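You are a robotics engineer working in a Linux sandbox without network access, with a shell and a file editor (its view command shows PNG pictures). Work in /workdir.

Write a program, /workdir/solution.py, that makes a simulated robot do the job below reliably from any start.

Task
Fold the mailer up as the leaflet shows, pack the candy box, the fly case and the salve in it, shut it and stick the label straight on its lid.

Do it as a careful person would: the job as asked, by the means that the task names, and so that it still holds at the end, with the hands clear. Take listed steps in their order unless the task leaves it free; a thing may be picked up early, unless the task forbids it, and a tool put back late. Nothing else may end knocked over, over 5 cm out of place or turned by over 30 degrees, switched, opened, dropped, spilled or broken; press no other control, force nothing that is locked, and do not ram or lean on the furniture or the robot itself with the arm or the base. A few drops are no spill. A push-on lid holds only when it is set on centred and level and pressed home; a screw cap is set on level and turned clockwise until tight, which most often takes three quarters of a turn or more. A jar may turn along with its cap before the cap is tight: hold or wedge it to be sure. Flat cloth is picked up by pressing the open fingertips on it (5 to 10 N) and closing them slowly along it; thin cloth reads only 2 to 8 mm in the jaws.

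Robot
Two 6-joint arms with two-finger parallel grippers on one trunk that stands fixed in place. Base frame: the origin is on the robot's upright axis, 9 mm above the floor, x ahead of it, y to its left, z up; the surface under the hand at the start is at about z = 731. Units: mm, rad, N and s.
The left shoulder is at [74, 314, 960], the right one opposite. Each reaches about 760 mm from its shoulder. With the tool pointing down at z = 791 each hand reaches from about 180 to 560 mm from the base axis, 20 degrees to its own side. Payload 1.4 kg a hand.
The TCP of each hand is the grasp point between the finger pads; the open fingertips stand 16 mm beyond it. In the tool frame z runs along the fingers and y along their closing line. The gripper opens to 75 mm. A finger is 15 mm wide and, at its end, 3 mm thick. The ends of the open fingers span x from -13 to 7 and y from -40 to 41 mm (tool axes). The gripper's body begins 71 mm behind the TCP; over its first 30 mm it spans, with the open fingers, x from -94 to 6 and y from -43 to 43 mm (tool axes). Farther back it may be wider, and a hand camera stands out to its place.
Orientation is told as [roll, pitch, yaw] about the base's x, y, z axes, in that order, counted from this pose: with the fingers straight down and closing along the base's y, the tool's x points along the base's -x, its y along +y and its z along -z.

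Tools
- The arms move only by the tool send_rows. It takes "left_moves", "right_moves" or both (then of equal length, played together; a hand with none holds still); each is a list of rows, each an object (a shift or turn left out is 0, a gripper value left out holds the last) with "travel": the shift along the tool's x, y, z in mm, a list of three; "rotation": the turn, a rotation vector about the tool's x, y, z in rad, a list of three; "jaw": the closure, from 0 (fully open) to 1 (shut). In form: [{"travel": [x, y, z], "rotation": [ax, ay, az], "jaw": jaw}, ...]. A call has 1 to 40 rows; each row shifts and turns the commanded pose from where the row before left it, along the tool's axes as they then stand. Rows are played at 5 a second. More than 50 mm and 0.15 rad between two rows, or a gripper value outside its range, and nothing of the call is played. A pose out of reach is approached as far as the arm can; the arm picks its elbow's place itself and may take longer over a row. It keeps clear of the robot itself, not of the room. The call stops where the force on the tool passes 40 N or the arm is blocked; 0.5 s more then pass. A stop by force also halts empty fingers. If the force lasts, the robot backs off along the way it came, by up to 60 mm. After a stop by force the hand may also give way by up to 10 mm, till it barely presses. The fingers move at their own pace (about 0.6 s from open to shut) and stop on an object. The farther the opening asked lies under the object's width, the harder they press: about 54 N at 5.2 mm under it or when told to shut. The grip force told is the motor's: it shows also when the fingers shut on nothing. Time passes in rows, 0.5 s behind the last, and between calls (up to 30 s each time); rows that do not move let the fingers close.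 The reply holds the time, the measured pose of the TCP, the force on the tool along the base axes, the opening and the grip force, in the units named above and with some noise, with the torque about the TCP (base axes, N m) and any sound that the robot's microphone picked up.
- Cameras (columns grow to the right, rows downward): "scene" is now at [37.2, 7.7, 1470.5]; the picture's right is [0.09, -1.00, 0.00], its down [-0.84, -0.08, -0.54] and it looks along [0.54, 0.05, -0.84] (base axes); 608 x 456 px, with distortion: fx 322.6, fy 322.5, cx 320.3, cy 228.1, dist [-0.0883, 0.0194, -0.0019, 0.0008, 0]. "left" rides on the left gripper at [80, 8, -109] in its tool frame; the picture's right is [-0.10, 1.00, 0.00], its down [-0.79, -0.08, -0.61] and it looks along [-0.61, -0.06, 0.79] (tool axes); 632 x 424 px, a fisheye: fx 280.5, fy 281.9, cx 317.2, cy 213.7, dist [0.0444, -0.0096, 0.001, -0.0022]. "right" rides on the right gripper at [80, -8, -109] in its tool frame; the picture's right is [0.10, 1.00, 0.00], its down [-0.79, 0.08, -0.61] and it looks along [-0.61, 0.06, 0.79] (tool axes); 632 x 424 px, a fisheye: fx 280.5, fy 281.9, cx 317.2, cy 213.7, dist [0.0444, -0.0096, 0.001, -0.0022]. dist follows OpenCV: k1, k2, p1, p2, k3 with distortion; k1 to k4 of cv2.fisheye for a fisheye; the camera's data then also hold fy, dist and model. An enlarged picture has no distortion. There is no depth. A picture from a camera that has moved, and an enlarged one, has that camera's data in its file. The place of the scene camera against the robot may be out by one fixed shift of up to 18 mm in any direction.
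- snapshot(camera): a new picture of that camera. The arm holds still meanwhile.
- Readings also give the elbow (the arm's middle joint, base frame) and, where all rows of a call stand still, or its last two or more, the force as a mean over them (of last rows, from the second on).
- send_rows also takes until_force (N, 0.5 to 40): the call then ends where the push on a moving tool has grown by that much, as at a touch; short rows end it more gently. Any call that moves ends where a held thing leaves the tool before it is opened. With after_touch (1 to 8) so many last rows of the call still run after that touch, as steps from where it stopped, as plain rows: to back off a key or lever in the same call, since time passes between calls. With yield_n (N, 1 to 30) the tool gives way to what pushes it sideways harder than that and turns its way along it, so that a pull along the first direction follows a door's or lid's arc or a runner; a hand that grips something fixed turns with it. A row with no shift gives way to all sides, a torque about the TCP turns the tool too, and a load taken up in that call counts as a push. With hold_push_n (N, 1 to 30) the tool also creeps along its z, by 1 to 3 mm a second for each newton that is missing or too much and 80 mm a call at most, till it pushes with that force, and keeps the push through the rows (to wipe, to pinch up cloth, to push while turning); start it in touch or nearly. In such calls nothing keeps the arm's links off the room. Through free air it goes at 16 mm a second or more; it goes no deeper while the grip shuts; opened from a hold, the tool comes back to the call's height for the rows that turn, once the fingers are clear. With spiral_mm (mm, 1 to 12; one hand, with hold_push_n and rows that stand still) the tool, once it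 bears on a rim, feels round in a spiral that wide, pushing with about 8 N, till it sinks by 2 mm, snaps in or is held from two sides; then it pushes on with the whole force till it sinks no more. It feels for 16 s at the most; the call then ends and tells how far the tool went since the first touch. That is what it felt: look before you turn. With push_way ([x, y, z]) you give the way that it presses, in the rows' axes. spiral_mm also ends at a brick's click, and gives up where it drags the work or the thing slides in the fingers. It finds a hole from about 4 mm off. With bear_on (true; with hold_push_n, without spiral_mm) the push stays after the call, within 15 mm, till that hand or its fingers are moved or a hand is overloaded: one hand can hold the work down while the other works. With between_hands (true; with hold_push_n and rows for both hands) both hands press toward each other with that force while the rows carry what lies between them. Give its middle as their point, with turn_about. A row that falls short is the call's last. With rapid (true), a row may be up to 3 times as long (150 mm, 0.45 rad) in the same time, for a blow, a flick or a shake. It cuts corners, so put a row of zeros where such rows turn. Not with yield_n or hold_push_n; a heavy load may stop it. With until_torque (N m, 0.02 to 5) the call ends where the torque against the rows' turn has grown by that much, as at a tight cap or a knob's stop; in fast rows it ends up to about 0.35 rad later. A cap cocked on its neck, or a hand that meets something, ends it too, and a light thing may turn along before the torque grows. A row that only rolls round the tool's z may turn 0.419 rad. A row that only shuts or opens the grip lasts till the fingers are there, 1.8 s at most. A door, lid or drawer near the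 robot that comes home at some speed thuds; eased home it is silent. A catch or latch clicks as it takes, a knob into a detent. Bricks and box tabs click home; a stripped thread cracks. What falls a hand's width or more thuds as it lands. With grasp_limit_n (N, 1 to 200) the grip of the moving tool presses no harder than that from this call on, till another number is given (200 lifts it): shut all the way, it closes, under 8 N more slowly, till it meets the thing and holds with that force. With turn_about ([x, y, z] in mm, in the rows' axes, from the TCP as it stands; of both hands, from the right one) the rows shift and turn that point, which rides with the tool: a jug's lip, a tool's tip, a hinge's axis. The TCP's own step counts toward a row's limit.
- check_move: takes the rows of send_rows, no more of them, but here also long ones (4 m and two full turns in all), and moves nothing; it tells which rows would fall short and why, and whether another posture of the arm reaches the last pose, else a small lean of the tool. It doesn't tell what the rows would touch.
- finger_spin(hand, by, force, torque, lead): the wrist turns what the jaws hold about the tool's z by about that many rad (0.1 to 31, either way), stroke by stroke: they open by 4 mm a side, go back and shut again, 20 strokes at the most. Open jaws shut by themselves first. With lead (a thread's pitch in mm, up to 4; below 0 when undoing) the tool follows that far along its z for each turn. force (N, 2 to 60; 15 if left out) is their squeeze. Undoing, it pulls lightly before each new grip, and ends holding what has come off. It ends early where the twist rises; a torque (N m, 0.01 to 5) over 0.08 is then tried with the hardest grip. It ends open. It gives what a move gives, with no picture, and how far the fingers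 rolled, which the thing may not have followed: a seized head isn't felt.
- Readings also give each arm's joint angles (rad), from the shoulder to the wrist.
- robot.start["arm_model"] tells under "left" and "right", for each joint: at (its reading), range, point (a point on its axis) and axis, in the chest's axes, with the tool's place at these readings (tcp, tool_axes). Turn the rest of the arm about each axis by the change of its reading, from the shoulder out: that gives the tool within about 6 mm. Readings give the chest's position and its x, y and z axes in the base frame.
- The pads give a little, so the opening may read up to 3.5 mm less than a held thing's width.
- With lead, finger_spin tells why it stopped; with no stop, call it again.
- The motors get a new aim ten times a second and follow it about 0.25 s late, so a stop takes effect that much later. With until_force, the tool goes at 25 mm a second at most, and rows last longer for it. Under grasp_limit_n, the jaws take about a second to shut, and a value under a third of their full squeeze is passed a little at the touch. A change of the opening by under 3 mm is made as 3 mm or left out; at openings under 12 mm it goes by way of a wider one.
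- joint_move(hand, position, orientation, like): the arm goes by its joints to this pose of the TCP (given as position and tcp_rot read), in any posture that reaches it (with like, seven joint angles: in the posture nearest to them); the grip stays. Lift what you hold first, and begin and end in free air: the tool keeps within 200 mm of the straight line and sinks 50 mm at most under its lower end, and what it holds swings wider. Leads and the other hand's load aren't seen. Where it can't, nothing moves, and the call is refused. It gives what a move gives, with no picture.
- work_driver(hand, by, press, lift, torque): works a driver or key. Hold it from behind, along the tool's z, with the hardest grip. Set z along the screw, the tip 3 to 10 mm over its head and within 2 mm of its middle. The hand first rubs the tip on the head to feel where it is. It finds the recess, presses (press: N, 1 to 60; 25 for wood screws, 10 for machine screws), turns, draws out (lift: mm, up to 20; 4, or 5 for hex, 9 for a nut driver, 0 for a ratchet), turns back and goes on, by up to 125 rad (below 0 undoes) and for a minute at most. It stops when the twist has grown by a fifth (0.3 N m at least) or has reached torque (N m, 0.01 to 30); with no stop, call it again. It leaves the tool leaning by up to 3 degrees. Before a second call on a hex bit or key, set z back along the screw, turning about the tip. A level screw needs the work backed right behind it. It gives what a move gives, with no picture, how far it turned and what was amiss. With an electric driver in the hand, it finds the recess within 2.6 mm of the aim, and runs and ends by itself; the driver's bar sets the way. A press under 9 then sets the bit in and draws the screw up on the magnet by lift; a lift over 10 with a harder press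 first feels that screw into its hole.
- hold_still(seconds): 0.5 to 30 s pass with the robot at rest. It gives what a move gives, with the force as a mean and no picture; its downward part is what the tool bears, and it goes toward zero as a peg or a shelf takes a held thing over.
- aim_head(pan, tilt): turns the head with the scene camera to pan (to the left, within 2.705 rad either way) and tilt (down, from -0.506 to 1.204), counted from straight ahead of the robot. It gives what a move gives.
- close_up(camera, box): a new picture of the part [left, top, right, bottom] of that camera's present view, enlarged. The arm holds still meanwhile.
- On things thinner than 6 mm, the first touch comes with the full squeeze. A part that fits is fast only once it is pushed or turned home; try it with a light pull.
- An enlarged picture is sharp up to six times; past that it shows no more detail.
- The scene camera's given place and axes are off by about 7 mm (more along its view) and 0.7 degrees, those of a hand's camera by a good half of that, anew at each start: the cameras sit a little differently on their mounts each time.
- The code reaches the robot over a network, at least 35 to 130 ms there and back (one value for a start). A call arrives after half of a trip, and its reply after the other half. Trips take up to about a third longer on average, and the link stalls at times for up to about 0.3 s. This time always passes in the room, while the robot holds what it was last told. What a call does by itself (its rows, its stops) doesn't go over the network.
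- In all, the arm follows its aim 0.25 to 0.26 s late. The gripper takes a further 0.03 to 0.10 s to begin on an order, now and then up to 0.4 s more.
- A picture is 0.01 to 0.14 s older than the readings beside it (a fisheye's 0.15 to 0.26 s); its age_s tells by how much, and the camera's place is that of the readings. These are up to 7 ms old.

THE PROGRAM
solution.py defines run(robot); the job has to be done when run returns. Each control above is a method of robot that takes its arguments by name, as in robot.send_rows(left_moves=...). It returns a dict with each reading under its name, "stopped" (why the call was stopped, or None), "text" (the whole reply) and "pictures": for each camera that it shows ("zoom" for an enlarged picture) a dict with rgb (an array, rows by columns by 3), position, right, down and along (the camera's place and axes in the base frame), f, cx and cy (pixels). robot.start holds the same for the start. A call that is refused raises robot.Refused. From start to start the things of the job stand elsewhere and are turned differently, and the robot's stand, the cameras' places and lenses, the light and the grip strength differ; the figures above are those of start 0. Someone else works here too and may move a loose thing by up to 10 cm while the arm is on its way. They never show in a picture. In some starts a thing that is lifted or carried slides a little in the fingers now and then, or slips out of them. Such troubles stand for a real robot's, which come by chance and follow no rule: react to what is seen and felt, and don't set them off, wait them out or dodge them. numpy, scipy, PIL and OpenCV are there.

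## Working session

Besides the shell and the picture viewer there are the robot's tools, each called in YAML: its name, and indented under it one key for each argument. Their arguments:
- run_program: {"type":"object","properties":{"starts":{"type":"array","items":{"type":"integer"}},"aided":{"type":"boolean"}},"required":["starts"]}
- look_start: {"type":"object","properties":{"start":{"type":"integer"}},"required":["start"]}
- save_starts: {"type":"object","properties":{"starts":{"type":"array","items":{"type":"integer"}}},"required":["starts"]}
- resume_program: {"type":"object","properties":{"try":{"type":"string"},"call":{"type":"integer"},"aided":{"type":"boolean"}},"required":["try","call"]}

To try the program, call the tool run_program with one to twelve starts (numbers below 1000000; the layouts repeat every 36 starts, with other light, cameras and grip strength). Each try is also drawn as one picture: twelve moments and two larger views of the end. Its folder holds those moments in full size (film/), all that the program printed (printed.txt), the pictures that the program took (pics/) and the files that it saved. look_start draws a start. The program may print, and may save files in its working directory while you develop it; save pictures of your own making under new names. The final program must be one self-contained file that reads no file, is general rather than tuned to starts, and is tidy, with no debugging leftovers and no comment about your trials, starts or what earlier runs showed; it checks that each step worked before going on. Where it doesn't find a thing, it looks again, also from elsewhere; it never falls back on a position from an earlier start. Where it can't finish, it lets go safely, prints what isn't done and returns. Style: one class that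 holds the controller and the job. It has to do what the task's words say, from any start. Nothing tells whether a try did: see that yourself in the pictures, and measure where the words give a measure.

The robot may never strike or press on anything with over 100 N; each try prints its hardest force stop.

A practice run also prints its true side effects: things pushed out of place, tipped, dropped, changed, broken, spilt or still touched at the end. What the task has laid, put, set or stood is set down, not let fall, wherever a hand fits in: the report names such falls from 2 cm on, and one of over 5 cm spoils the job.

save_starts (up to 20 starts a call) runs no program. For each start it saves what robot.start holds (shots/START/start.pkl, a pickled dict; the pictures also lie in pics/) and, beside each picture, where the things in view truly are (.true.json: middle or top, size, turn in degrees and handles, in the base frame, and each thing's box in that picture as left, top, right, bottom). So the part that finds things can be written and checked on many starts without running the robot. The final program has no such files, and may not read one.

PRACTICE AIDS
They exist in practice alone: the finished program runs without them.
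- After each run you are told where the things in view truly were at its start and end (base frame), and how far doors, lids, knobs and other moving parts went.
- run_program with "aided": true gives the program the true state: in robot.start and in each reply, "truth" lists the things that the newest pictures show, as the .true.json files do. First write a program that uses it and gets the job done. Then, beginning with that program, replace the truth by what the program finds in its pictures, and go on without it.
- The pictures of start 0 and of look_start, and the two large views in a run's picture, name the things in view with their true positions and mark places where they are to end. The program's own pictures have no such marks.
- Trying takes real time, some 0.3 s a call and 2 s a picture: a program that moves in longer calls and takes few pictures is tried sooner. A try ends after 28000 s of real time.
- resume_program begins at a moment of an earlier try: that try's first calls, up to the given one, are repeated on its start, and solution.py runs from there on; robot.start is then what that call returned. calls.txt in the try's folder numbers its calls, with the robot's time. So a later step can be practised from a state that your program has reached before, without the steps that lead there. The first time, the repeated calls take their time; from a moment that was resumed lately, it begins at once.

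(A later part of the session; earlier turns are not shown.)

run_program:
  starts: [12,5,20,1,7,26,33,14,22,28]
  aided: true

```text
start 12: the program ran to its end; ended at 14 s after 12 calls; force stops 0; side effects: none; picture: runs/084_start12/film.png
truly, at the start (base frame, mm): mailer middle [359.0, -144.0, 743.0], turned 32.0 degrees; candy box middle [579.0, 344.0, 750.0], turned 101.0 degrees; mailer inside top [356.0, -140.0, 745.0], turned 32.0 degrees; fly case middle [452.0, 378.0, 750.0], turned 75.0 degrees; salve middle [391.0, 224.0, 750.0], turned 124.0 degrees; label middle [237.0, -380.0, 817.0], turned -90.0 degrees; mailer back wall middle [316.0, -75.0, 743.0], turned to -0.0 degrees (shut 90.0, open 0.0); mailer left back ear middle [221.0, -137.0, 743.0], turned to 0.0 degrees (shut 90.0, open 0.0); mailer left outer wall middle [255.0, -209.0, 743.0], turned to -0.0 degrees (shut 90.0, open 0.0); mailer front wall middle [401.0, -211.0, 743.0], turned to 0.0 degrees (shut 90.0, open 0.0); mailer left wall top middle [228.0, -226.0, 743.0], turned to -0.0 degrees (shut 90.0, open 0.0); mailer lid middle [274.0, -9.0, 743.0], turned to -0.0 degrees (shut 90.0, open 0.0); mailer left front ear middle [306.0, -270.0, 743.0], turned to -0.0 degrees (shut 90.0, open 0.0); mailer left lid wing middle [186.0, -63.0, 743.0], turned to 0.0 degrees (shut 90.0, open 0.0); mailer right back ear middle [412.0, -17.0, 743.0], turned to 0.0 degrees (shut 90.0, open 0.0); mailer right outer wall middle [462.0, -78.0, 743.0], turned to -0.0 degrees (shut 90.0, open 0.0)
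truly, at the end (base frame, mm): mailer middle [359.0, -144.0, 743.0], turned 32.0 degrees; candy box middle [579.0, 344.0, 750.0], turned 101.0 degrees; mailer inside top [356.0, -140.0, 745.0], turned 32.0 degrees; fly case middle [452.0, 378.0, 750.0], turned 75.0 degrees; salve middle [391.0, 224.0, 750.0], turned 124.0 degrees; label middle [237.0, -380.0, 817.0], turned -90.0 degrees; label feeder middle [282.0, -380.0, 779.0], turned -90.0 degrees; mailer left front ear middle [306.0, -270.0, 743.0], turned to -0.0 degrees (shut 90.0, open 0.0); mailer left inner wall middle [201.0, -243.0, 743.0], turned to -0.0 degrees (shut 90.0, open 0.0); mailer left wall top middle [228.0, -226.0, 743.0], turned to -0.0 degrees (shut 90.0, open 0.0); mailer left outer wall middle [255.0, -209.0, 743.0], turned to -0.0 degrees (shut 90.0, open 0.0); mailer front wall middle [401.0, -211.0, 743.0], turned to 0.0 degrees (shut 90.0, open 0.0); mailer left back ear middle [221.0, -137.0, 743.0], turned to 0.0 degrees (shut 90.0, open 0.0); mailer back wall middle [316.0, -75.0, 743.0], turned to -0.0 degrees (shut 90.0, open 0.0); mailer left lid wing middle [186.0, -63.0, 743.0], turned to 0.0 degrees (shut 90.0, open 0.0); mailer right front ear middle [496.0, -151.0, 743.0], turned to -0.0 degrees (shut 90.0, open 0.0)
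truly, parts that move: mailer back wall turns from 90 (shut) to 0 (open) degrees: -0 at the start, -0 to -0 on the way, -0 at the end; mailer left back ear turns from 90 (shut) to 0 (open) degrees: 0 at the start, 0 to 0 on the way, 0 at the end; mailer left outer wall turns from 90 (shut) to 0 (open) degrees: -0 at the start, -0 to -0 on the way, -0 at the end; mailer front wall turns from 90 (shut) to 0 (open) degrees: 0 at the start, 0 to 0 on the way, 0 at the end; mailer left wall top turns from 90 (shut) to 0 (open) degrees: -0 at the start, -0 to -0 on the way, -0 at the end; mailer lid turns from 90 (shut) to 0 (open) degrees: -0 at the start, -0 to -0 on the way, -0 at the end; mailer left front ear turns from 90 (shut) to 0 (open) degrees: -0 at the start, -0 to -0 on the way, -0 at the end; mailer left lid wing turns from 90 (shut) to 0 (open) degrees: 0 at the start, 0 to 0 on the way, 0 at the end

start 5: the program ran to its end; ended at 1275 s after 756 calls; force stops 0; side effects: none; picture: runs/084_start5/film.png
truly, at the start (base frame, mm): mailer middle [421.0, 7.0, 744.0], turned 82.0 degrees; candy box middle [473.0, 353.0, 751.0], turned 178.0 degrees; mailer inside top [417.0, 8.0, 745.0], turned 82.0 degrees; fly case middle [376.0, 476.0, 751.0], turned 159.0 degrees; salve middle [400.0, 273.0, 751.0], turned -21.0 degrees; label middle [475.0, -306.0, 818.0], turned -59.0 degrees; mailer right back ear middle [357.0, 129.0, 744.0], turned to 0.0 degrees (shut 90.0, open 0.0); mailer right lid wing middle [276.0, 131.0, 744.0], turned to 0.0 degrees (shut 90.0, open 0.0); mailer right inner wall middle [446.0, 192.0, 744.0], turned to -0.0 degrees (shut 90.0, open 0.0); mailer right wall top middle [442.0, 161.0, 744.0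], turned to -0.0 degrees (shut 90.0, open 0.0); mailer right outer wall middle [437.0, 129.0, 744.0], turned to -0.0 degrees (shut 90.0, open 0.0); mailer lid middle [263.0, 29.0, 744.0], turned to -0.0 degrees (shut 90.0, open 0.0); mailer back wall middle [341.0, 18.0, 744.0], turned to -0.0 degrees (shut 90.0, open 0.0); label feeder middle [514.0, -282.0, 780.0], turned -59.0 degrees; mailer right front ear middle [514.0, 108.0, 744.0], turned to -0.0 degrees (shut 90.0, open 0.0); mailer tuck flap middle [188.0, 39.0, 744.0], turned to -0.0 degrees (shut 90.0, open 0.0)
truly, at the end (base frame, mm): mailer middle [435.0, 196.0, 744.0], turned -79.0 degrees; candy box middle [456.0, 157.0, 754.0], turned 102.0 degrees; mailer inside top [439.0, 197.0, 745.0], turned -79.0 degrees; fly case middle [446.0, 184.0, 771.0], turned 104.0 degrees; salve middle [438.0, 232.0, 754.0], turned -50.0 degrees; label middle [397.0, 171.0, 781.0], turned -79.0 degrees; mailer left lid wing middle [447.0, 297.0, 850.0], turned to 44.3 degrees (shut 90.0, open 0.0); mailer left wall top middle [418.0, 285.0, 802.0], turned to 93.8 degrees (shut 90.0, open 0.0); mailer tuck flap middle [451.0, 199.0, 914.0], turned to 51.7 degrees (shut 90.0, open 0.0); mailer left outer wall middle [418.0, 288.0, 773.0], turned to 89.5 degrees (shut 90.0, open 0.0); mailer left inner wall middle [419.0, 281.0, 773.0], turned to 85.5 degrees (shut 90.0, open 0.0); mailer lid middle [479.0, 205.0, 852.0], turned to 8.4 degrees (shut 90.0, open 0.0); mailer front wall middle [384.0, 187.0, 773.0], turned to 89.5 degrees (shut 90.0, open 0.0); label feeder middle [514.0, -282.0, 780.0], turned -59.0 degrees; mailer back wall middle [486.0, 206.0, 773.0], turned to 89.4 degrees (shut 90.0, open 0.0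); mailer right lid wing middle [474.0, 121.0, 849.0], turned to 93.5 degrees (shut 90.0, open 0.0)
truly, parts that move: mailer right back ear turns from 90 (shut) to 0 (open) degrees: 0 at the start, -34.5 to 156.6 on the way, 89.4 at the end; mailer right lid wing turns from 90 (shut) to 0 (open) degrees: 0 at the start, -14.9 to 159.1 on the way, 93.5 at the end; mailer right inner wall turns from 90 (shut) to 0 (open) degrees: -0 at the start, -0.1 to 127.3 on the way, 91.1 at the end; mailer right wall top turns from 90 (shut) to 0 (open) degrees: -0 at the start, -0 to 91.7 on the way, 88.2 at the end; mailer right outer wall turns from 90 (shut) to 0 (open) degrees: -0 at the start, -0 to 90.5 on the way, 89.5 at the end; mailer lid turns from 90 (shut) to 0 (open) degrees: -0 at the start, -4.7 to 26.2 on the way, 8.4 at the end; mailer back wall turns from 90 (shut) to 0 (open) degrees: -0 at the start, -0 to 149.9 on the way, 89.4 at the end; mailer right front ear turns from 90 (shut) to 0 (open) degrees: -0 at the start, -27.5 to 161.2 on the way, 89.4 at the end

start 20: the program ran to its end; ended at 1510 s after 886 calls; force stops 0; side effects: gift mailer is still touched; picture: runs/084_start20/film.png
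truly, at the start (base frame, mm): mailer middle [445.0, 122.0, 733.0], turned 171.0 degrees; candy box middle [382.0, 320.0, 740.0], turned 157.0 degrees; mailer inside top [444.0, 118.0, 734.0], turned 171.0 degrees; fly case middle [289.0, 389.0, 740.0], turned -84.0 degrees; salve middle [212.0, 439.0, 740.0], turned -88.0 degrees; label middle [371.0, -239.0, 806.0], turned -77.0 degrees; label feeder middle [416.0, -229.0, 769.0], turned -77.0 degrees; mailer right front ear middle [345.0, 217.0, 733.0], turned to -0.0 degrees (shut 90.0, open 0.0); mailer leaflet middle [544.0, 514.0, 864.0], turned -83.0 degrees; mailer front wall middle [457.0, 202.0, 733.0], turned to 0.0 degrees (shut 90.0, open 0.0); mailer right outer wall middle [323.0, 141.0, 733.0], turned to -0.0 degrees (shut 90.0, open 0.0); mailer right wall top middle [291.0, 146.0, 733.0], turned to -0.0 degrees (shut 90.0, open 0.0); mailer right inner wall middle [260.0, 150.0, 733.0], turned to -0.0 degrees (shut 90.0, open 0.0); mailer tuck flap middle [409.0, -110.0, 733.0], turned to -0.0 degrees (shut 90.0, open 0.0); mailer left front ear middle [568.0, 183.0, 733.0], turned to -0.0 degrees (shut 90.0, open 0.0); mailer right back ear middle [322.0, 61.0, 733.0], turned to 0.0 degrees (shut 90.0, open 0.0)
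truly, at the end (base frame, mm): mailer middle [230.0, 380.0, 794.0], turned 0.0 degrees; candy box middle [271.0, 395.0, 771.0], turned -180.0 degrees; mailer inside top [231.0, 384.0, 795.0], turned 0.0 degrees; fly case middle [265.0, 348.0, 776.0], turned 0.0 degrees; salve middle [223.0, 396.0, 814.0], turned -62.0 degrees; label middle [371.0, -239.0, 806.0], turned -77.0 degrees; mailer left lid wing middle [241.0, 421.0, 934.0], turned to 82.6 degrees (shut 90.0, open 0.0); mailer left wall top middle [202.0, 380.0, 898.0], turned to 83.3 degrees (shut 90.0, open 0.0); mailer tuck flap middle [340.0, 427.0, 917.0], turned to 79.3 degrees (shut 90.0, open 0.0); mailer left outer wall middle [180.0, 380.0, 878.0], turned to 89.5 degrees (shut 90.0, open 0.0); mailer left inner wall middle [186.0, 380.0, 875.0], turned to 95.9 degrees (shut 90.0, open 0.0); mailer lid middle [302.0, 441.0, 874.0], turned to -10.1 degrees (shut 90.0, open 0.0); mailer left front ear middle [182.0, 351.0, 875.0], turned to 89.4 degrees (shut 90.0, open 0.0); mailer back wall middle [250.0, 432.0, 816.0], turned to 89.7 degrees (shut 90.0, open 0.0); mailer front wall middle [250.0, 329.0, 816.0], turned to 89.5 degrees (shut 90.0, open 0.0); mailer right lid wing middle [377.0, 428.0, 811.0], turned to 39.3 degrees (shut 90.0, open 0.0)
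truly, parts that move: mailer right front ear turns from 90 (shut) to 0 (open) degrees: -0 at the start, -39.8 to 158.8 on the way, 89.4 at the end; mailer front wall turns from 90 (shut) to 0 (open) degrees: 0 at the start, 0 to 149.8 on the way, 89.5 at the end; mailer right outer wall turns from 90 (shut) to 0 (open) degrees: -0 at the start, -0 to 90.5 on the way, 89.5 at the end; mailer right wall top turns from 90 (shut) to 0 (open) degrees: -0 at the start, -0 to 93.5 on the way, 93.5 at the end; mailer right inner wall turns from 90 (shut) to 0 (open) degrees: -0 at the start, -0 to 129 on the way, 86 at the end; mailer tuck flap turns from 90 (shut) to 0 (open) degrees: -0 at the start, -0.1 to 143.8 on the way, 79.3 at the end; mailer left front ear turns from 90 (shut) to 0 (open) degrees: -0 at the start, -39.8 to 158.4 on the way, 89.4 at the end; mailer right back ear turns from 90 (shut) to 0 (open) degrees: 0 at the start, -38.4 to 156 on the way, 89.5 at the end

start 1: the program ran to its end; ended at 1350 s after 785 calls; force stops 0; side effects: none; picture: runs/084_start1/film.png
truly, at the start (base frame, mm): mailer middle [334.0, -14.0, 750.0], turned -82.0 degrees; candy box middle [303.0, 291.0, 757.0], turned 119.0 degrees; mailer inside top [338.0, -13.0, 752.0], turned -82.0 degrees; fly case middle [405.0, 400.0, 757.0], turned 48.0 degrees; salve middle [405.0, 266.0, 757.0], turned -130.0 degrees; label middle [383.0, -327.0, 824.0], turned -67.0 degrees; mailer front wall middle [255.0, -25.0, 750.0], turned to 0.0 degrees (shut 90.0, open 0.0); mailer left inner wall middle [307.0, 170.0, 750.0], turned to -0.0 degrees (shut 90.0, open 0.0); mailer right front ear middle [272.0, -137.0, 750.0], turned to -0.0 degrees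 (shut 90.0, open 0.0); mailer left wall top middle [312.0, 139.0, 750.0], turned to -0.0 degrees (shut 90.0, open 0.0); mailer right outer wall middle [352.0, -135.0, 750.0], turned to -0.0 degrees (shut 90.0, open 0.0); mailer left outer wall middle [317.0, 107.0, 750.0], turned to -0.0 degrees (shut 90.0, open 0.0); mailer right wall top middle [356.0, -167.0, 750.0], turned to -0.0 degrees (shut 90.0, open 0.0); mailer left front ear middle [240.0, 86.0, 750.0], turned to -0.0 degrees (shut 90.0, open 0.0); mailer left back ear middle [396.0, 109.0, 750.0], turned to 0.0 degrees (shut 90.0, open 0.0); mailer back wall middle [414.0, -2.0, 750.0], turned to -0.0 degrees (shut 90.0, open 0.0)
truly, at the end (base frame, mm): mailer middle [423.0, 55.0, 750.0], turned -103.0 degrees; fly case middle [424.0, 51.0, 777.0], turned -101.0 degrees; label middle [421.0, 33.0, 808.0], turned -98.0 degrees; label feeder middle [425.0, -309.0, 786.0], turned -67.0 degrees; mailer leaflet middle [575.0, 409.0, 882.0], turned -84.0 degrees; mailer left front ear middle [415.0, 150.0, 778.0], turned to 89.4 degrees (shut 90.0, open 0.0); mailer left wall top middle [444.0, 143.0, 808.0], turned to 93.2 degrees (shut 90.0, open 0.0); mailer left outer wall middle [445.0, 147.0, 780.0], turned to 89.5 degrees (shut 90.0, open 0.0); mailer left lid wing middle [443.0, 135.0, 785.0], turned to 88.9 degrees (shut 90.0, open 0.0); mailer left inner wall middle [443.0, 140.0, 780.0], turned to 86.1 degrees (shut 90.0, open 0.0); mailer front wall middle [373.0, 67.0, 779.0], turned to 89.3 degrees (shut 90.0, open 0.0); mailer tuck flap middle [376.0, 67.0, 778.0], turned to 88.1 degrees (shut 90.0, open 0.0); mailer lid middle [424.0, 55.0, 806.0], turned to 91.5 degrees (shut 90.0, open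 0.0); mailer right wall top middle [403.0, -32.0, 809.0], turned to 87.3 degrees (shut 90.0, open 0.0)
truly, parts that move: mailer front wall turns from 90 (shut) to 0 (open) degrees: 0 at the start, 0 to 147.1 on the way, 89.3 at the end; mailer left inner wall turns from 90 (shut) to 0 (open) degrees: -0 at the start, -0 to 129.5 on the way, 86.1 at the end; mailer right front ear turns from 90 (shut) to 0 (open) degrees: -0 at the start, -28.4 to 163 on the way, 89.4 at the end; mailer left wall top turns from 90 (shut) to 0 (open) degrees: -0 at the start, -0 to 93.5 on the way, 93.2 at the end; mailer right outer wall turns from 90 (shut) to 0 (open) degrees: -0 at the start, -0 to 90.5 on the way, 89.5 at the end; mailer left outer wall turns from 90 (shut) to 0 (open) degrees: -0 at the start, -0 to 90.5 on the way, 89.5 at the end; mailer right wall top turns from 90 (shut) to 0 (open) degrees: -0 at the start, -0 to 91.7 on the way, 87.3 at the end; mailer left front ear turns from 90 (shut) to 0 (open) degrees: -0 at the start, -28.4 to 160.1 on the way, 89.4 at the end

start 7: the program ran to its end; ended at 1294 s after 744 calls; force stops 0; side effects: none; picture: runs/084_start7/film.png
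truly, at the start (base frame, mm): mailer middle [339.0, 132.0, 744.0], turned -94.0 degrees; candy box middle [433.0, 466.0, 751.0], turned -62.0 degrees; mailer inside top [343.0, 132.0, 746.0], turned -94.0 degrees; fly case middle [376.0, 590.0, 751.0], turned -144.0 degrees; salve middle [272.0, 436.0, 751.0], turned 0.0 degrees; label middle [607.0, -137.0, 818.0], turned -65.0 degrees; mailer right front ear middle [253.0, 25.0, 744.0], turned to -0.0 degrees (shut 90.0, open 0.0); mailer right outer wall middle [331.0, 10.0, 744.0], turned to -0.0 degrees (shut 90.0, open 0.0); mailer front wall middle [259.0, 137.0, 744.0], turned to 0.0 degrees (shut 90.0, open 0.0); mailer right wall top middle [329.0, -22.0, 744.0], turned to -0.0 degrees (shut 90.0, open 0.0); mailer right inner wall middle [327.0, -54.0, 744.0], turned to 0.0 degrees (shut 90.0, open 0.0); mailer left inner wall middle [351.0, 318.0, 744.0], turned to -0.0 degrees (shut 90.0, open 0.0); mailer right back ear middle [411.0, 15.0, 744.0], turned to 0.0 degrees (shut 90.0, open 0.0); mailer left wall top middle [349.0, 287.0, 744.0], turned to -0.0 degrees (shut 90.0, open 0.0); mailer back wall middle [419.0, 127.0, 744.0], turned to -0.0 degrees (shut 90.0, open 0.0); mailer left front ear middle [267.0, 249.0, 744.0], turned to -0.0 degrees (shut 90.0, open 0.0)
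truly, at the end (base frame, mm): mailer middle [427.0, 49.0, 744.0], turned -91.0 degrees; fly case middle [433.0, 47.0, 771.0], turned 91.0 degrees; label middle [428.0, 27.0, 802.0], turned -91.0 degrees; mailer left wall top middle [429.0, 139.0, 803.0], turned to 85.6 degrees (shut 90.0, open 0.0); mailer left front ear middle [400.0, 139.0, 772.0], turned to 89.4 degrees (shut 90.0, open 0.0); mailer left outer wall middle [429.0, 142.0, 774.0], turned to 89.5 degrees (shut 90.0, open 0.0); mailer left inner wall middle [429.0, 135.0, 775.0], turned to 93.7 degrees (shut 90.0, open 0.0); mailer left lid wing middle [430.0, 129.0, 779.0], turned to 94.9 degrees (shut 90.0, open 0.0); mailer leaflet middle [576.0, 588.0, 875.0], turned -76.0 degrees; mailer front wall middle [376.0, 50.0, 773.0], turned to 89.3 degrees (shut 90.0, open 0.0); mailer tuck flap middle [379.0, 49.0, 772.0], turned to 88.0 degrees (shut 90.0, open 0.0)
truly, parts that move: mailer right front ear turns from 90 (shut) to 0 (open) degrees: -0 at the start, -28.7 to 165.3 on the way, 89.4 at the end; mailer right outer wall turns from 90 (shut) to 0 (open) degrees: -0 at the start, -0 to 90.5 on the way, 89.5 at the end; mailer front wall turns from 90 (shut) to 0 (open) degrees: 0 at the start, 0 to 147.2 on the way, 89.3 at the end; mailer right wall top turns from 90 (shut) to 0 (open) degrees: -0 at the start, -0 to 92.7 on the way, 86.9 at the end; mailer right inner wall turns from 90 (shut) to 0 (open) degrees: 0 at the start, -0.1 to 128.8 on the way, 92.3 at the end; mailer left inner wall turns from 90 (shut) to 0 (open) degrees: -0 at the start, -0 to 135.3 on the way, 93.7 at the end; mailer right back ear turns from 90 (shut) to 0 (open) degrees: 0 at the start, -42.1 to 154.9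 on the way, 89.5 at the end; mailer left wall top turns from 90 (shut) to 0 (open) degrees: -0 at the start, -0.1 to 93.3 on the way, 85.6 at the end

start 26: the program ran to its end; ended at 1258 s after 724 calls; force stops 0; side effects: none; picture: runs/084_start26/film.png
truly, at the start (base frame, mm): mailer middle [377.0, 163.0, 733.0], turned -93.0 degrees; candy box middle [338.0, 628.0, 740.0], turned 91.0 degrees; mailer inside top [381.0, 163.0, 734.0], turned -93.0 degrees; fly case middle [291.0, 487.0, 740.0], turned -102.0 degrees; salve middle [197.0, 473.0, 740.0], turned -144.0 degrees; label middle [434.0, -160.0, 807.0], turned -63.0 degrees; mailer left inner wall middle [387.0, 349.0, 733.0], turned to -0.0 degrees (shut 90.0, open 0.0); mailer left wall top middle [385.0, 318.0, 733.0], turned to -0.0 degrees (shut 90.0, open 0.0); mailer left outer wall middle [384.0, 285.0, 733.0], turned to -0.0 degrees (shut 90.0, open 0.0); mailer left front ear middle [304.0, 279.0, 733.0], turned to -0.0 degrees (shut 90.0, open 0.0); mailer left back ear middle [462.0, 271.0, 733.0], turned to 0.0 degrees (shut 90.0, open 0.0); label feeder middle [475.0, -139.0, 769.0], turned -63.0 degrees; mailer front wall middle [297.0, 167.0, 733.0], turned to 0.0 degrees (shut 90.0, open 0.0); mailer left lid wing middle [542.0, 257.0, 733.0], turned to 0.0 degrees (shut 90.0, open 0.0); mailer back wall middle [457.0, 158.0, 733.0], turned to -0.0 degrees (shut 90.0, open 0.0); mailer leaflet middle [534.0, 611.0, 864.0], turned -81.0 degrees
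truly, at the end (base frame, mm): mailer middle [491.0, 302.0, 733.0], turned -100.0 degrees; candy box middle [338.0, 628.0, 740.0], turned 91.0 degrees; mailer inside top [495.0, 301.0, 734.0], turned -100.0 degrees; fly case middle [291.0, 487.0, 740.0], turned -102.0 degrees; salve middle [197.0, 473.0, 740.0], turned -144.0 degrees; label middle [434.0, -160.0, 807.0], turned -63.0 degrees; mailer front wall middle [441.0, 311.0, 762.0], turned to 90.5 degrees (shut 90.0, open 0.0); mailer tuck flap middle [542.0, 293.0, 916.0], turned to 0.7 degrees (shut 90.0, open 0.0); mailer left wall top middle [506.0, 391.0, 791.0], turned to 85.8 degrees (shut 90.0, open 0.0); mailer left front ear middle [478.0, 396.0, 760.0], turned to 89.4 degrees (shut 90.0, open 0.0); mailer left lid wing middle [560.0, 395.0, 841.0], turned to -0.9 degrees (shut 90.0, open 0.0); mailer left inner wall middle [506.0, 387.0, 763.0], turned to 93.5 degrees (shut 90.0, open 0.0); mailer left outer wall middle [507.0, 394.0, 762.0], turned to 89.5 degrees (shut 90.0, open 0.0); mailer lid middle [542.0, 293.0, 841.0], turned to -0.6 degrees (shut 90.0, open 0.0); mailer right front ear middle [448.0, 220.0, 760.0], turned to 94.0 degrees (shut 90.0, open 0.0); mailer left back ear middle [535.0, 386.0, 760.0], turned to 89.4 degrees (shut 90.0, open 0.0)
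truly, parts that move: mailer left inner wall turns from 90 (shut) to 0 (open) degrees: -0 at the start, -3.4 to 136.6 on the way, 93.5 at the end; mailer left wall top turns from 90 (shut) to 0 (open) degrees: -0 at the start, -0 to 94 on the way, 85.8 at the end; mailer left outer wall turns from 90 (shut) to 0 (open) degrees: -0 at the start, -0.1 to 90.5 on the way, 89.5 at the end; mailer left front ear turns from 90 (shut) to 0 (open) degrees: -0 at the start, -24.6 to 153.8 on the way, 89.4 at the end; mailer left back ear turns from 90 (shut) to 0 (open) degrees: 0 at the start, -12.3 to 146 on the way, 89.4 at the end; mailer front wall turns from 90 (shut) to 0 (open) degrees: 0 at the start, 0 to 145.2 on the way, 90.5 at the end; mailer left lid wing turns from 90 (shut) to 0 (open) degrees: 0 at the start, -0.9 to 0.1 on the way, -0.9 at the end; mailer back wall turns from 90 (shut) to 0 (open) degrees: -0 at the start, -0 to 148.2 on the way, 90.2 at the end

start 33: the program ran to its end; ended at 1356 s after 808 calls; force stops 1, the hardest at 40 N; side effects: none; picture: runs/084_start33/film.png
truly, at the start (base frame, mm): mailer middle [339.0, 0.0, 734.0], turned -66.0 degrees; candy box middle [213.0, 401.0, 741.0], turned 134.0 degrees; mailer inside top [343.0, 2.0, 735.0], turned -66.0 degrees; fly case middle [383.0, 340.0, 741.0], turned 84.0 degrees; salve middle [301.0, 304.0, 741.0], turned 8.0 degrees; label middle [551.0, -189.0, 807.0], turned -112.0 degrees; mailer front wall middle [266.0, -32.0, 734.0], turned to 0.0 degrees (shut 90.0, open 0.0); mailer left front ear middle [221.0, 71.0, 734.0], turned to -0.0 degrees (shut 90.0, open 0.0); mailer right front ear middle [312.0, -134.0, 734.0], turned to -0.0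 degrees (shut 90.0, open 0.0); mailer left outer wall middle [289.0, 112.0, 734.0], turned to -0.0 degrees (shut 90.0, open 0.0); mailer right outer wall middle [389.0, -112.0, 734.0], turned to -0.0 degrees (shut 90.0, open 0.0); mailer back wall middle [413.0, 33.0, 734.0], turned to -0.0 degrees (shut 90.0, open 0.0); mailer left inner wall middle [263.0, 171.0, 734.0], turned to -0.0 degrees (shut 90.0, open 0.0); mailer left wall top middle [276.0, 142.0, 734.0], turned to -0.0 degrees (shut 90.0, open 0.0); mailer right wall top middle [402.0, -141.0, 734.0], turned to -0.0 degrees (shut 90.0, open 0.0); mailer left back ear middle [366.0, 135.0, 734.0], turned to 0.0 degrees (shut 90.0, open 0.0)
truly, at the end (base frame, mm): mailer middle [372.0, 105.0, 734.0], turned -102.0 degrees; candy box middle [383.0, 74.0, 744.0], turned 77.0 degrees; fly case middle [386.0, 109.0, 761.0], turned 77.0 degrees; label middle [366.0, 83.0, 791.0], turned -102.0 degrees; mailer left wall top middle [391.0, 193.0, 792.0], turned to 82.4 degrees (shut 90.0, open 0.0); mailer left front ear middle [362.0, 199.0, 762.0], turned to 89.4 degrees (shut 90.0, open 0.0); mailer leaflet middle [530.0, 465.0, 865.0], turned -76.0 degrees; mailer left outer wall middle [391.0, 196.0, 763.0], turned to 89.6 degrees (shut 90.0, open 0.0); mailer left inner wall middle [390.0, 190.0, 764.0], turned to 96.8 degrees (shut 90.0, open 0.0); mailer left lid wing middle [390.0, 185.0, 768.0], turned to 89.0 degrees (shut 90.0, open 0.0); mailer front wall middle [321.0, 116.0, 762.0], turned to 89.3 degrees (shut 90.0, open 0.0); mailer tuck flap middle [324.0, 115.0, 762.0], turned to 88.1 degrees (shut 90.0, open 0.0); mailer lid middle [372.0, 105.0, 789.0], turned to 91.5 degrees (shut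 90.0, open 0.0); mailer back wall middle [422.0, 95.0, 763.0], turned to 91.2 degrees (shut 90.0, open 0.0)
truly, parts that move: mailer front wall turns from 90 (shut) to 0 (open) degrees: 0 at the start, 0 to 147.7 on the way, 89.3 at the end; mailer left front ear turns from 90 (shut) to 0 (open) degrees: -0 at the start, -30.9 to 158.4 on the way, 89.4 at the end; mailer right front ear turns from 90 (shut) to 0 (open) degrees: -0 at the start, -30.9 to 160 on the way, 89.4 at the end; mailer left outer wall turns from 90 (shut) to 0 (open) degrees: -0 at the start, -0 to 90.5 on the way, 89.6 at the end; mailer right outer wall turns from 90 (shut) to 0 (open) degrees: -0 at the start, -0 to 90.5 on the way, 89.5 at the end; mailer back wall turns from 90 (shut) to 0 (open) degrees: -0 at the start, -0 to 151.9 on the way, 91.2 at the end; mailer left inner wall turns from 90 (shut) to 0 (open) degrees: -0 at the start, -5.1 to 132.4 on the way, 96.8 at the end; mailer left wall top turns from 90 (shut) to 0 (open) degrees: -0 at the start, -0 to 92.6 on the way, 82.4 at the end

start 14: the program ran to its end; ended at 1217 s after 731 calls; force stops 0; side effects: none; picture: runs/084_start14/film.png
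truly, at the start (base frame, mm): mailer middle [369.0, -6.0, 744.0], turned -67.0 degrees; candy box middle [472.0, 299.0, 751.0], turned 94.0 degrees; mailer inside top [373.0, -4.0, 746.0], turned -67.0 degrees; fly case middle [440.0, 457.0, 751.0], turned 1.0 degrees; salve middle [303.0, 353.0, 751.0], turned 158.0 degrees; label middle [549.0, -284.0, 818.0], turned -101.0 degrees; mailer front wall middle [295.0, -37.0, 744.0], turned to 0.0 degrees (shut 90.0, open 0.0); mailer left front ear middle [253.0, 67.0, 744.0], turned to -0.0 degrees (shut 90.0, open 0.0); mailer left inner wall middle [297.0, 166.0, 744.0], turned to -0.0 degrees (shut 90.0, open 0.0); mailer right front ear middle [340.0, -140.0, 744.0], turned to -0.0 degrees (shut 90.0, open 0.0); mailer left outer wall middle [322.0, 107.0, 744.0], turned to -0.0 degrees (shut 90.0, open 0.0); mailer left wall top middle [309.0, 137.0, 744.0], turned to -0.0 degrees (shut 90.0, open 0.0); mailer right outer wall middle [417.0, -119.0, 744.0], turned to -0.0 degrees (shut 90.0, open 0.0); mailer back wall middle [443.0, 25.0, 744.0], turned to -0.0 degrees (shut 90.0, open 0.0); mailer left back ear middle [398.0, 128.0, 744.0], turned to 0.0 degrees (shut 90.0, open 0.0); mailer right wall top middle [429.0, -149.0, 744.0], turned to -0.0 degrees (shut 90.0, open 0.0)
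truly, at the end (base frame, mm): mailer middle [429.0, 99.0, 744.0], turned -94.0 degrees; candy box middle [439.0, 69.0, 754.0], turned 87.0 degrees; fly case middle [436.0, 97.0, 771.0], turned -93.0 degrees; label middle [427.0, 76.0, 802.0], turned -94.0 degrees; mailer left wall top middle [435.0, 189.0, 803.0], turned to 85.4 degrees (shut 90.0, open 0.0); mailer left front ear middle [406.0, 190.0, 772.0], turned to 89.4 degrees (shut 90.0, open 0.0); mailer left outer wall middle [435.0, 192.0, 774.0], turned to 89.5 degrees (shut 90.0, open 0.0); mailer left inner wall middle [435.0, 185.0, 775.0], turned to 93.8 degrees (shut 90.0, open 0.0); mailer left lid wing middle [436.0, 179.0, 779.0], turned to 94.3 degrees (shut 90.0, open 0.0); mailer front wall middle [378.0, 102.0, 773.0], turned to 89.3 degrees (shut 90.0, open 0.0); mailer tuck flap middle [381.0, 102.0, 772.0], turned to 88.0 degrees (shut 90.0, open 0.0); mailer lid middle [430.0, 99.0, 800.0], turned to 91.5 degrees (shut 90.0, open 0.0); mailer leaflet middle [629.0, 468.0, 875.0], turned -82.0 degrees; label feeder middle [593.0, -293.0, 780.0], turned -101.0 degrees
truly, parts that move: mailer front wall turns from 90 (shut) to 0 (open) degrees: 0 at the start, 0 to 151.5 on the way, 89.3 at the end; mailer left front ear turns from 90 (shut) to 0 (open) degrees: -0 at the start, -46.2 to 159 on the way, 89.4 at the end; mailer left inner wall turns from 90 (shut) to 0 (open) degrees: -0 at the start, -2.9 to 135.5 on the way, 93.8 at the end; mailer right front ear turns from 90 (shut) to 0 (open) degrees: -0 at the start, -46.2 to 163.3 on the way, 89.4 at the end; mailer left outer wall turns from 90 (shut) to 0 (open) degrees: -0 at the start, -0 to 90.5 on the way, 89.5 at the end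; mailer left wall top turns from 90 (shut) to 0 (open) degrees: -0 at the start, -0 to 92.5 on the way, 85.4 at the end; mailer right outer wall turns from 90 (shut) to 0 (open) degrees: -0 at the start, -0 to 90.5 on the way, 89.5 at the end; mailer back wall turns from 90 (shut) to 0 (open) degrees: -0 at the start, -0.1 to 150.5 on the way, 91.2 at the end

start 22: the program ran to its end; ended at 1531 s after 938 calls; force stops 0; side effects: none; picture: runs/084_start22/film.png
truly, at the start (base frame, mm): mailer middle [411.0, 75.0, 751.0], turned 114.0 degrees; candy box middle [479.0, 310.0, 758.0], turned 88.0 degrees; mailer inside top [408.0, 73.0, 752.0], turned 114.0 degrees; fly case middle [453.0, 425.0, 758.0], turned -22.0 degrees; salve middle [304.0, 334.0, 758.0], turned 101.0 degrees; label middle [275.0, -318.0, 824.0], turned -79.0 degrees; label feeder middle [319.0, -309.0, 787.0], turned -79.0 degrees; mailer right inner wall middle [337.0, 245.0, 751.0], turned to -0.0 degrees (shut 90.0, open 0.0); mailer right wall top middle [349.0, 217.0, 751.0], turned to -0.0 degrees (shut 90.0, open 0.0); mailer right outer wall middle [362.0, 187.0, 751.0], turned to -0.0 degrees (shut 90.0, open 0.0); mailer right back ear middle [294.0, 146.0, 751.0], turned to 0.0 degrees (shut 90.0, open 0.0); mailer right front ear middle [439.0, 209.0, 751.0], turned to -0.0 degrees (shut 90.0, open 0.0); mailer right lid wing middle [224.0, 105.0, 751.0], turned to 0.0 degrees (shut 90.0, open 0.0); mailer back wall middle [337.0, 42.0, 751.0], turned to -0.0 degrees (shut 90.0, open 0.0); mailer front wall middle [485.0, 107.0, 751.0], turned to 0.0 degrees (shut 90.0, open 0.0); mailer lid middle [265.0, 11.0, 751.0], turned to -0.0 degrees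 (shut 90.0, open 0.0)
truly, at the end (base frame, mm): mailer middle [371.0, 144.0, 751.0], turned -95.0 degrees; candy box middle [381.0, 114.0, 761.0], turned 86.0 degrees; mailer inside top [375.0, 143.0, 752.0], turned -95.0 degrees; fly case middle [375.0, 147.0, 778.0], turned -91.0 degrees; label middle [368.0, 123.0, 808.0], turned -89.0 degrees; label feeder middle [319.0, -309.0, 787.0], turned -79.0 degrees; mailer left wall top middle [379.0, 234.0, 809.0], turned to 90.5 degrees (shut 90.0, open 0.0); mailer left front ear middle [349.0, 236.0, 779.0], turned to 89.4 degrees (shut 90.0, open 0.0); mailer left outer wall middle [379.0, 237.0, 780.0], turned to 89.5 degrees (shut 90.0, open 0.0); mailer left lid wing middle [379.0, 226.0, 785.0], turned to 89.0 degrees (shut 90.0, open 0.0); mailer left inner wall middle [378.0, 230.0, 780.0], turned to 88.8 degrees (shut 90.0, open 0.0); mailer front wall middle [320.0, 148.0, 779.0], turned to 89.3 degrees (shut 90.0, open 0.0); mailer tuck flap middle [323.0, 148.0, 779.0], turned to 88.1 degrees (shut 90.0, open 0.0); mailer lid middle [372.0, 144.0, 806.0], turned to 91.5 degrees (shut 90.0, open 0.0); mailer back wall middle [422.0, 140.0, 780.0], turned to 91.2 degrees (shut 90.0, open 0.0); mailer leaflet middle [623.0, 397.0, 882.0], turned -92.0 degrees
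truly, parts that move: mailer right inner wall turns from 90 (shut) to 0 (open) degrees: -0 at the start, -0.1 to 128 on the way, 93.4 at the end; mailer right wall top turns from 90 (shut) to 0 (open) degrees: -0 at the start, -0 to 92.5 on the way, 85.9 at the end; mailer right outer wall turns from 90 (shut) to 0 (open) degrees: -0 at the start, -0 to 90.5 on the way, 89.5 at the end; mailer right back ear turns from 90 (shut) to 0 (open) degrees: 0 at the start, -30.8 to 170.7 on the way, 89.5 at the end; mailer right front ear turns from 90 (shut) to 0 (open) degrees: -0 at the start, -28.5 to 159.7 on the way, 89.4 at the end; mailer right lid wing turns from 90 (shut) to 0 (open) degrees: 0 at the start, -14 to 158.3 on the way, 92.7 at the end; mailer back wall turns from 90 (shut) to 0 (open) degrees: -0 at the start, -0.9 to 149 on the way, 91.2 at the end; mailer front wall turns from 90 (shut) to 0 (open) degrees: 0 at the start, 0 to 147.1 on the way, 89.3 at the end

start 28: the program ran to its end; ended at 1123 s after 734 calls; force stops 1, the hardest at 40 N; side effects: none; picture: runs/084_start28/film.png
truly, at the start (base frame, mm): mailer middle [503.0, 26.0, 737.0], turned 27.0 degrees; candy box middle [338.0, 345.0, 744.0], turned -98.0 degrees; mailer inside top [501.0, 30.0, 739.0], turned 27.0 degrees; fly case middle [410.0, 492.0, 744.0], turned 44.0 degrees; salve middle [227.0, 289.0, 744.0], turned -144.0 degrees; label middle [399.0, -206.0, 811.0], turned -120.0 degrees; mailer tuck flap middle [396.0, 235.0, 737.0], turned to -0.0 degrees (shut 90.0, open 0.0); label feeder middle [438.0, -229.0, 773.0], turned -120.0 degrees; mailer lid middle [430.0, 168.0, 737.0], turned to -0.0 degrees (shut 90.0, open 0.0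); mailer leaflet middle [593.0, 488.0, 868.0], turned -89.0 degrees; mailer right lid wing middle [522.0, 215.0, 737.0], turned to 0.0 degrees (shut 90.0, open 0.0); mailer left lid wing middle [338.0, 122.0, 737.0], turned to 0.0 degrees (shut 90.0, open 0.0); mailer back wall middle [466.0, 98.0, 737.0], turned to -0.0 degrees (shut 90.0, open 0.0); mailer right back ear middle [567.0, 148.0, 737.0], turned to 0.0 degrees (shut 90.0, open 0.0); mailer left back ear middle [366.0, 45.0, 737.0], turned to 0.0 degrees (shut 90.0, open 0.0); mailer left front ear middle [438.0, -95.0, 737.0], turned to -0.0 degrees (shut 90.0, open 0.0)
truly, at the end (base frame, mm): mailer middle [429.0, 174.0, 737.0], turned -84.0 degrees; candy box middle [444.0, 150.0, 747.0], turned -84.0 degrees; mailer inside top [433.0, 174.0, 739.0], turned -84.0 degrees; fly case middle [410.0, 492.0, 744.0], turned 44.0 degrees; salve middle [227.0, 289.0, 744.0], turned -144.0 degrees; label middle [311.0, -179.0, 736.0], turned -105.0 degrees; mailer left lid wing middle [472.0, 282.0, 845.0], turned to -1.0 degrees (shut 90.0, open 0.0); mailer left wall top middle [419.0, 264.0, 795.0], turned to 87.1 degrees (shut 90.0, open 0.0); mailer left front ear middle [390.0, 260.0, 765.0], turned to 89.4 degrees (shut 90.0, open 0.0); mailer left outer wall middle [419.0, 267.0, 766.0], turned to 89.5 degrees (shut 90.0, open 0.0); mailer left inner wall middle [419.0, 260.0, 767.0], turned to 92.1 degrees (shut 90.0, open 0.0); label feeder middle [395.0, -222.0, 773.0], turned -113.0 degrees; mailer tuck flap middle [486.0, 180.0, 920.0], turned to 0.2 degrees (shut 90.0, open 0.0); mailer front wall middle [377.0, 168.0, 766.0], turned to 89.4 degrees (shut 90.0, open 0.0); mailer lid middle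 [483.0, 180.0, 845.0], turned to -1.5 degrees (shut 90.0, open 0.0); mailer back wall middle [481.0, 180.0, 766.0], turned to 89.2 degrees (shut 90.0, open 0.0)
truly, parts that move: mailer tuck flap turns from 90 (shut) to 0 (open) degrees: -0 at the start, -0 to 2.1 on the way, 0.2 at the end; mailer lid turns from 90 (shut) to 0 (open) degrees: -0 at the start, -2.3 to 8.2 on the way, -1.5 at the end; mailer right lid wing turns from 90 (shut) to 0 (open) degrees: 0 at the start, -15.2 to 0.1 on the way, -2.1 at the end; mailer left lid wing turns from 90 (shut) to 0 (open) degrees: 0 at the start, -1.1 to 0.1 on the way, -1 at the end; mailer back wall turns from 90 (shut) to 0 (open) degrees: -0 at the start, -0.1 to 150.6 on the way, 89.2 at the end; mailer right back ear turns from 90 (shut) to 0 (open) degrees: 0 at the start, -37 to 151.5 on the way, 89.4 at the end; mailer left back ear turns from 90 (shut) to 0 (open) degrees: 0 at the start, -16.5 to 146.1 on the way, 89.4 at the end; mailer left front ear turns from 90 (shut) to 0 (open) degrees: -0 at the start, -40.7 to 159.9 on the way, 89.4 at the end
```

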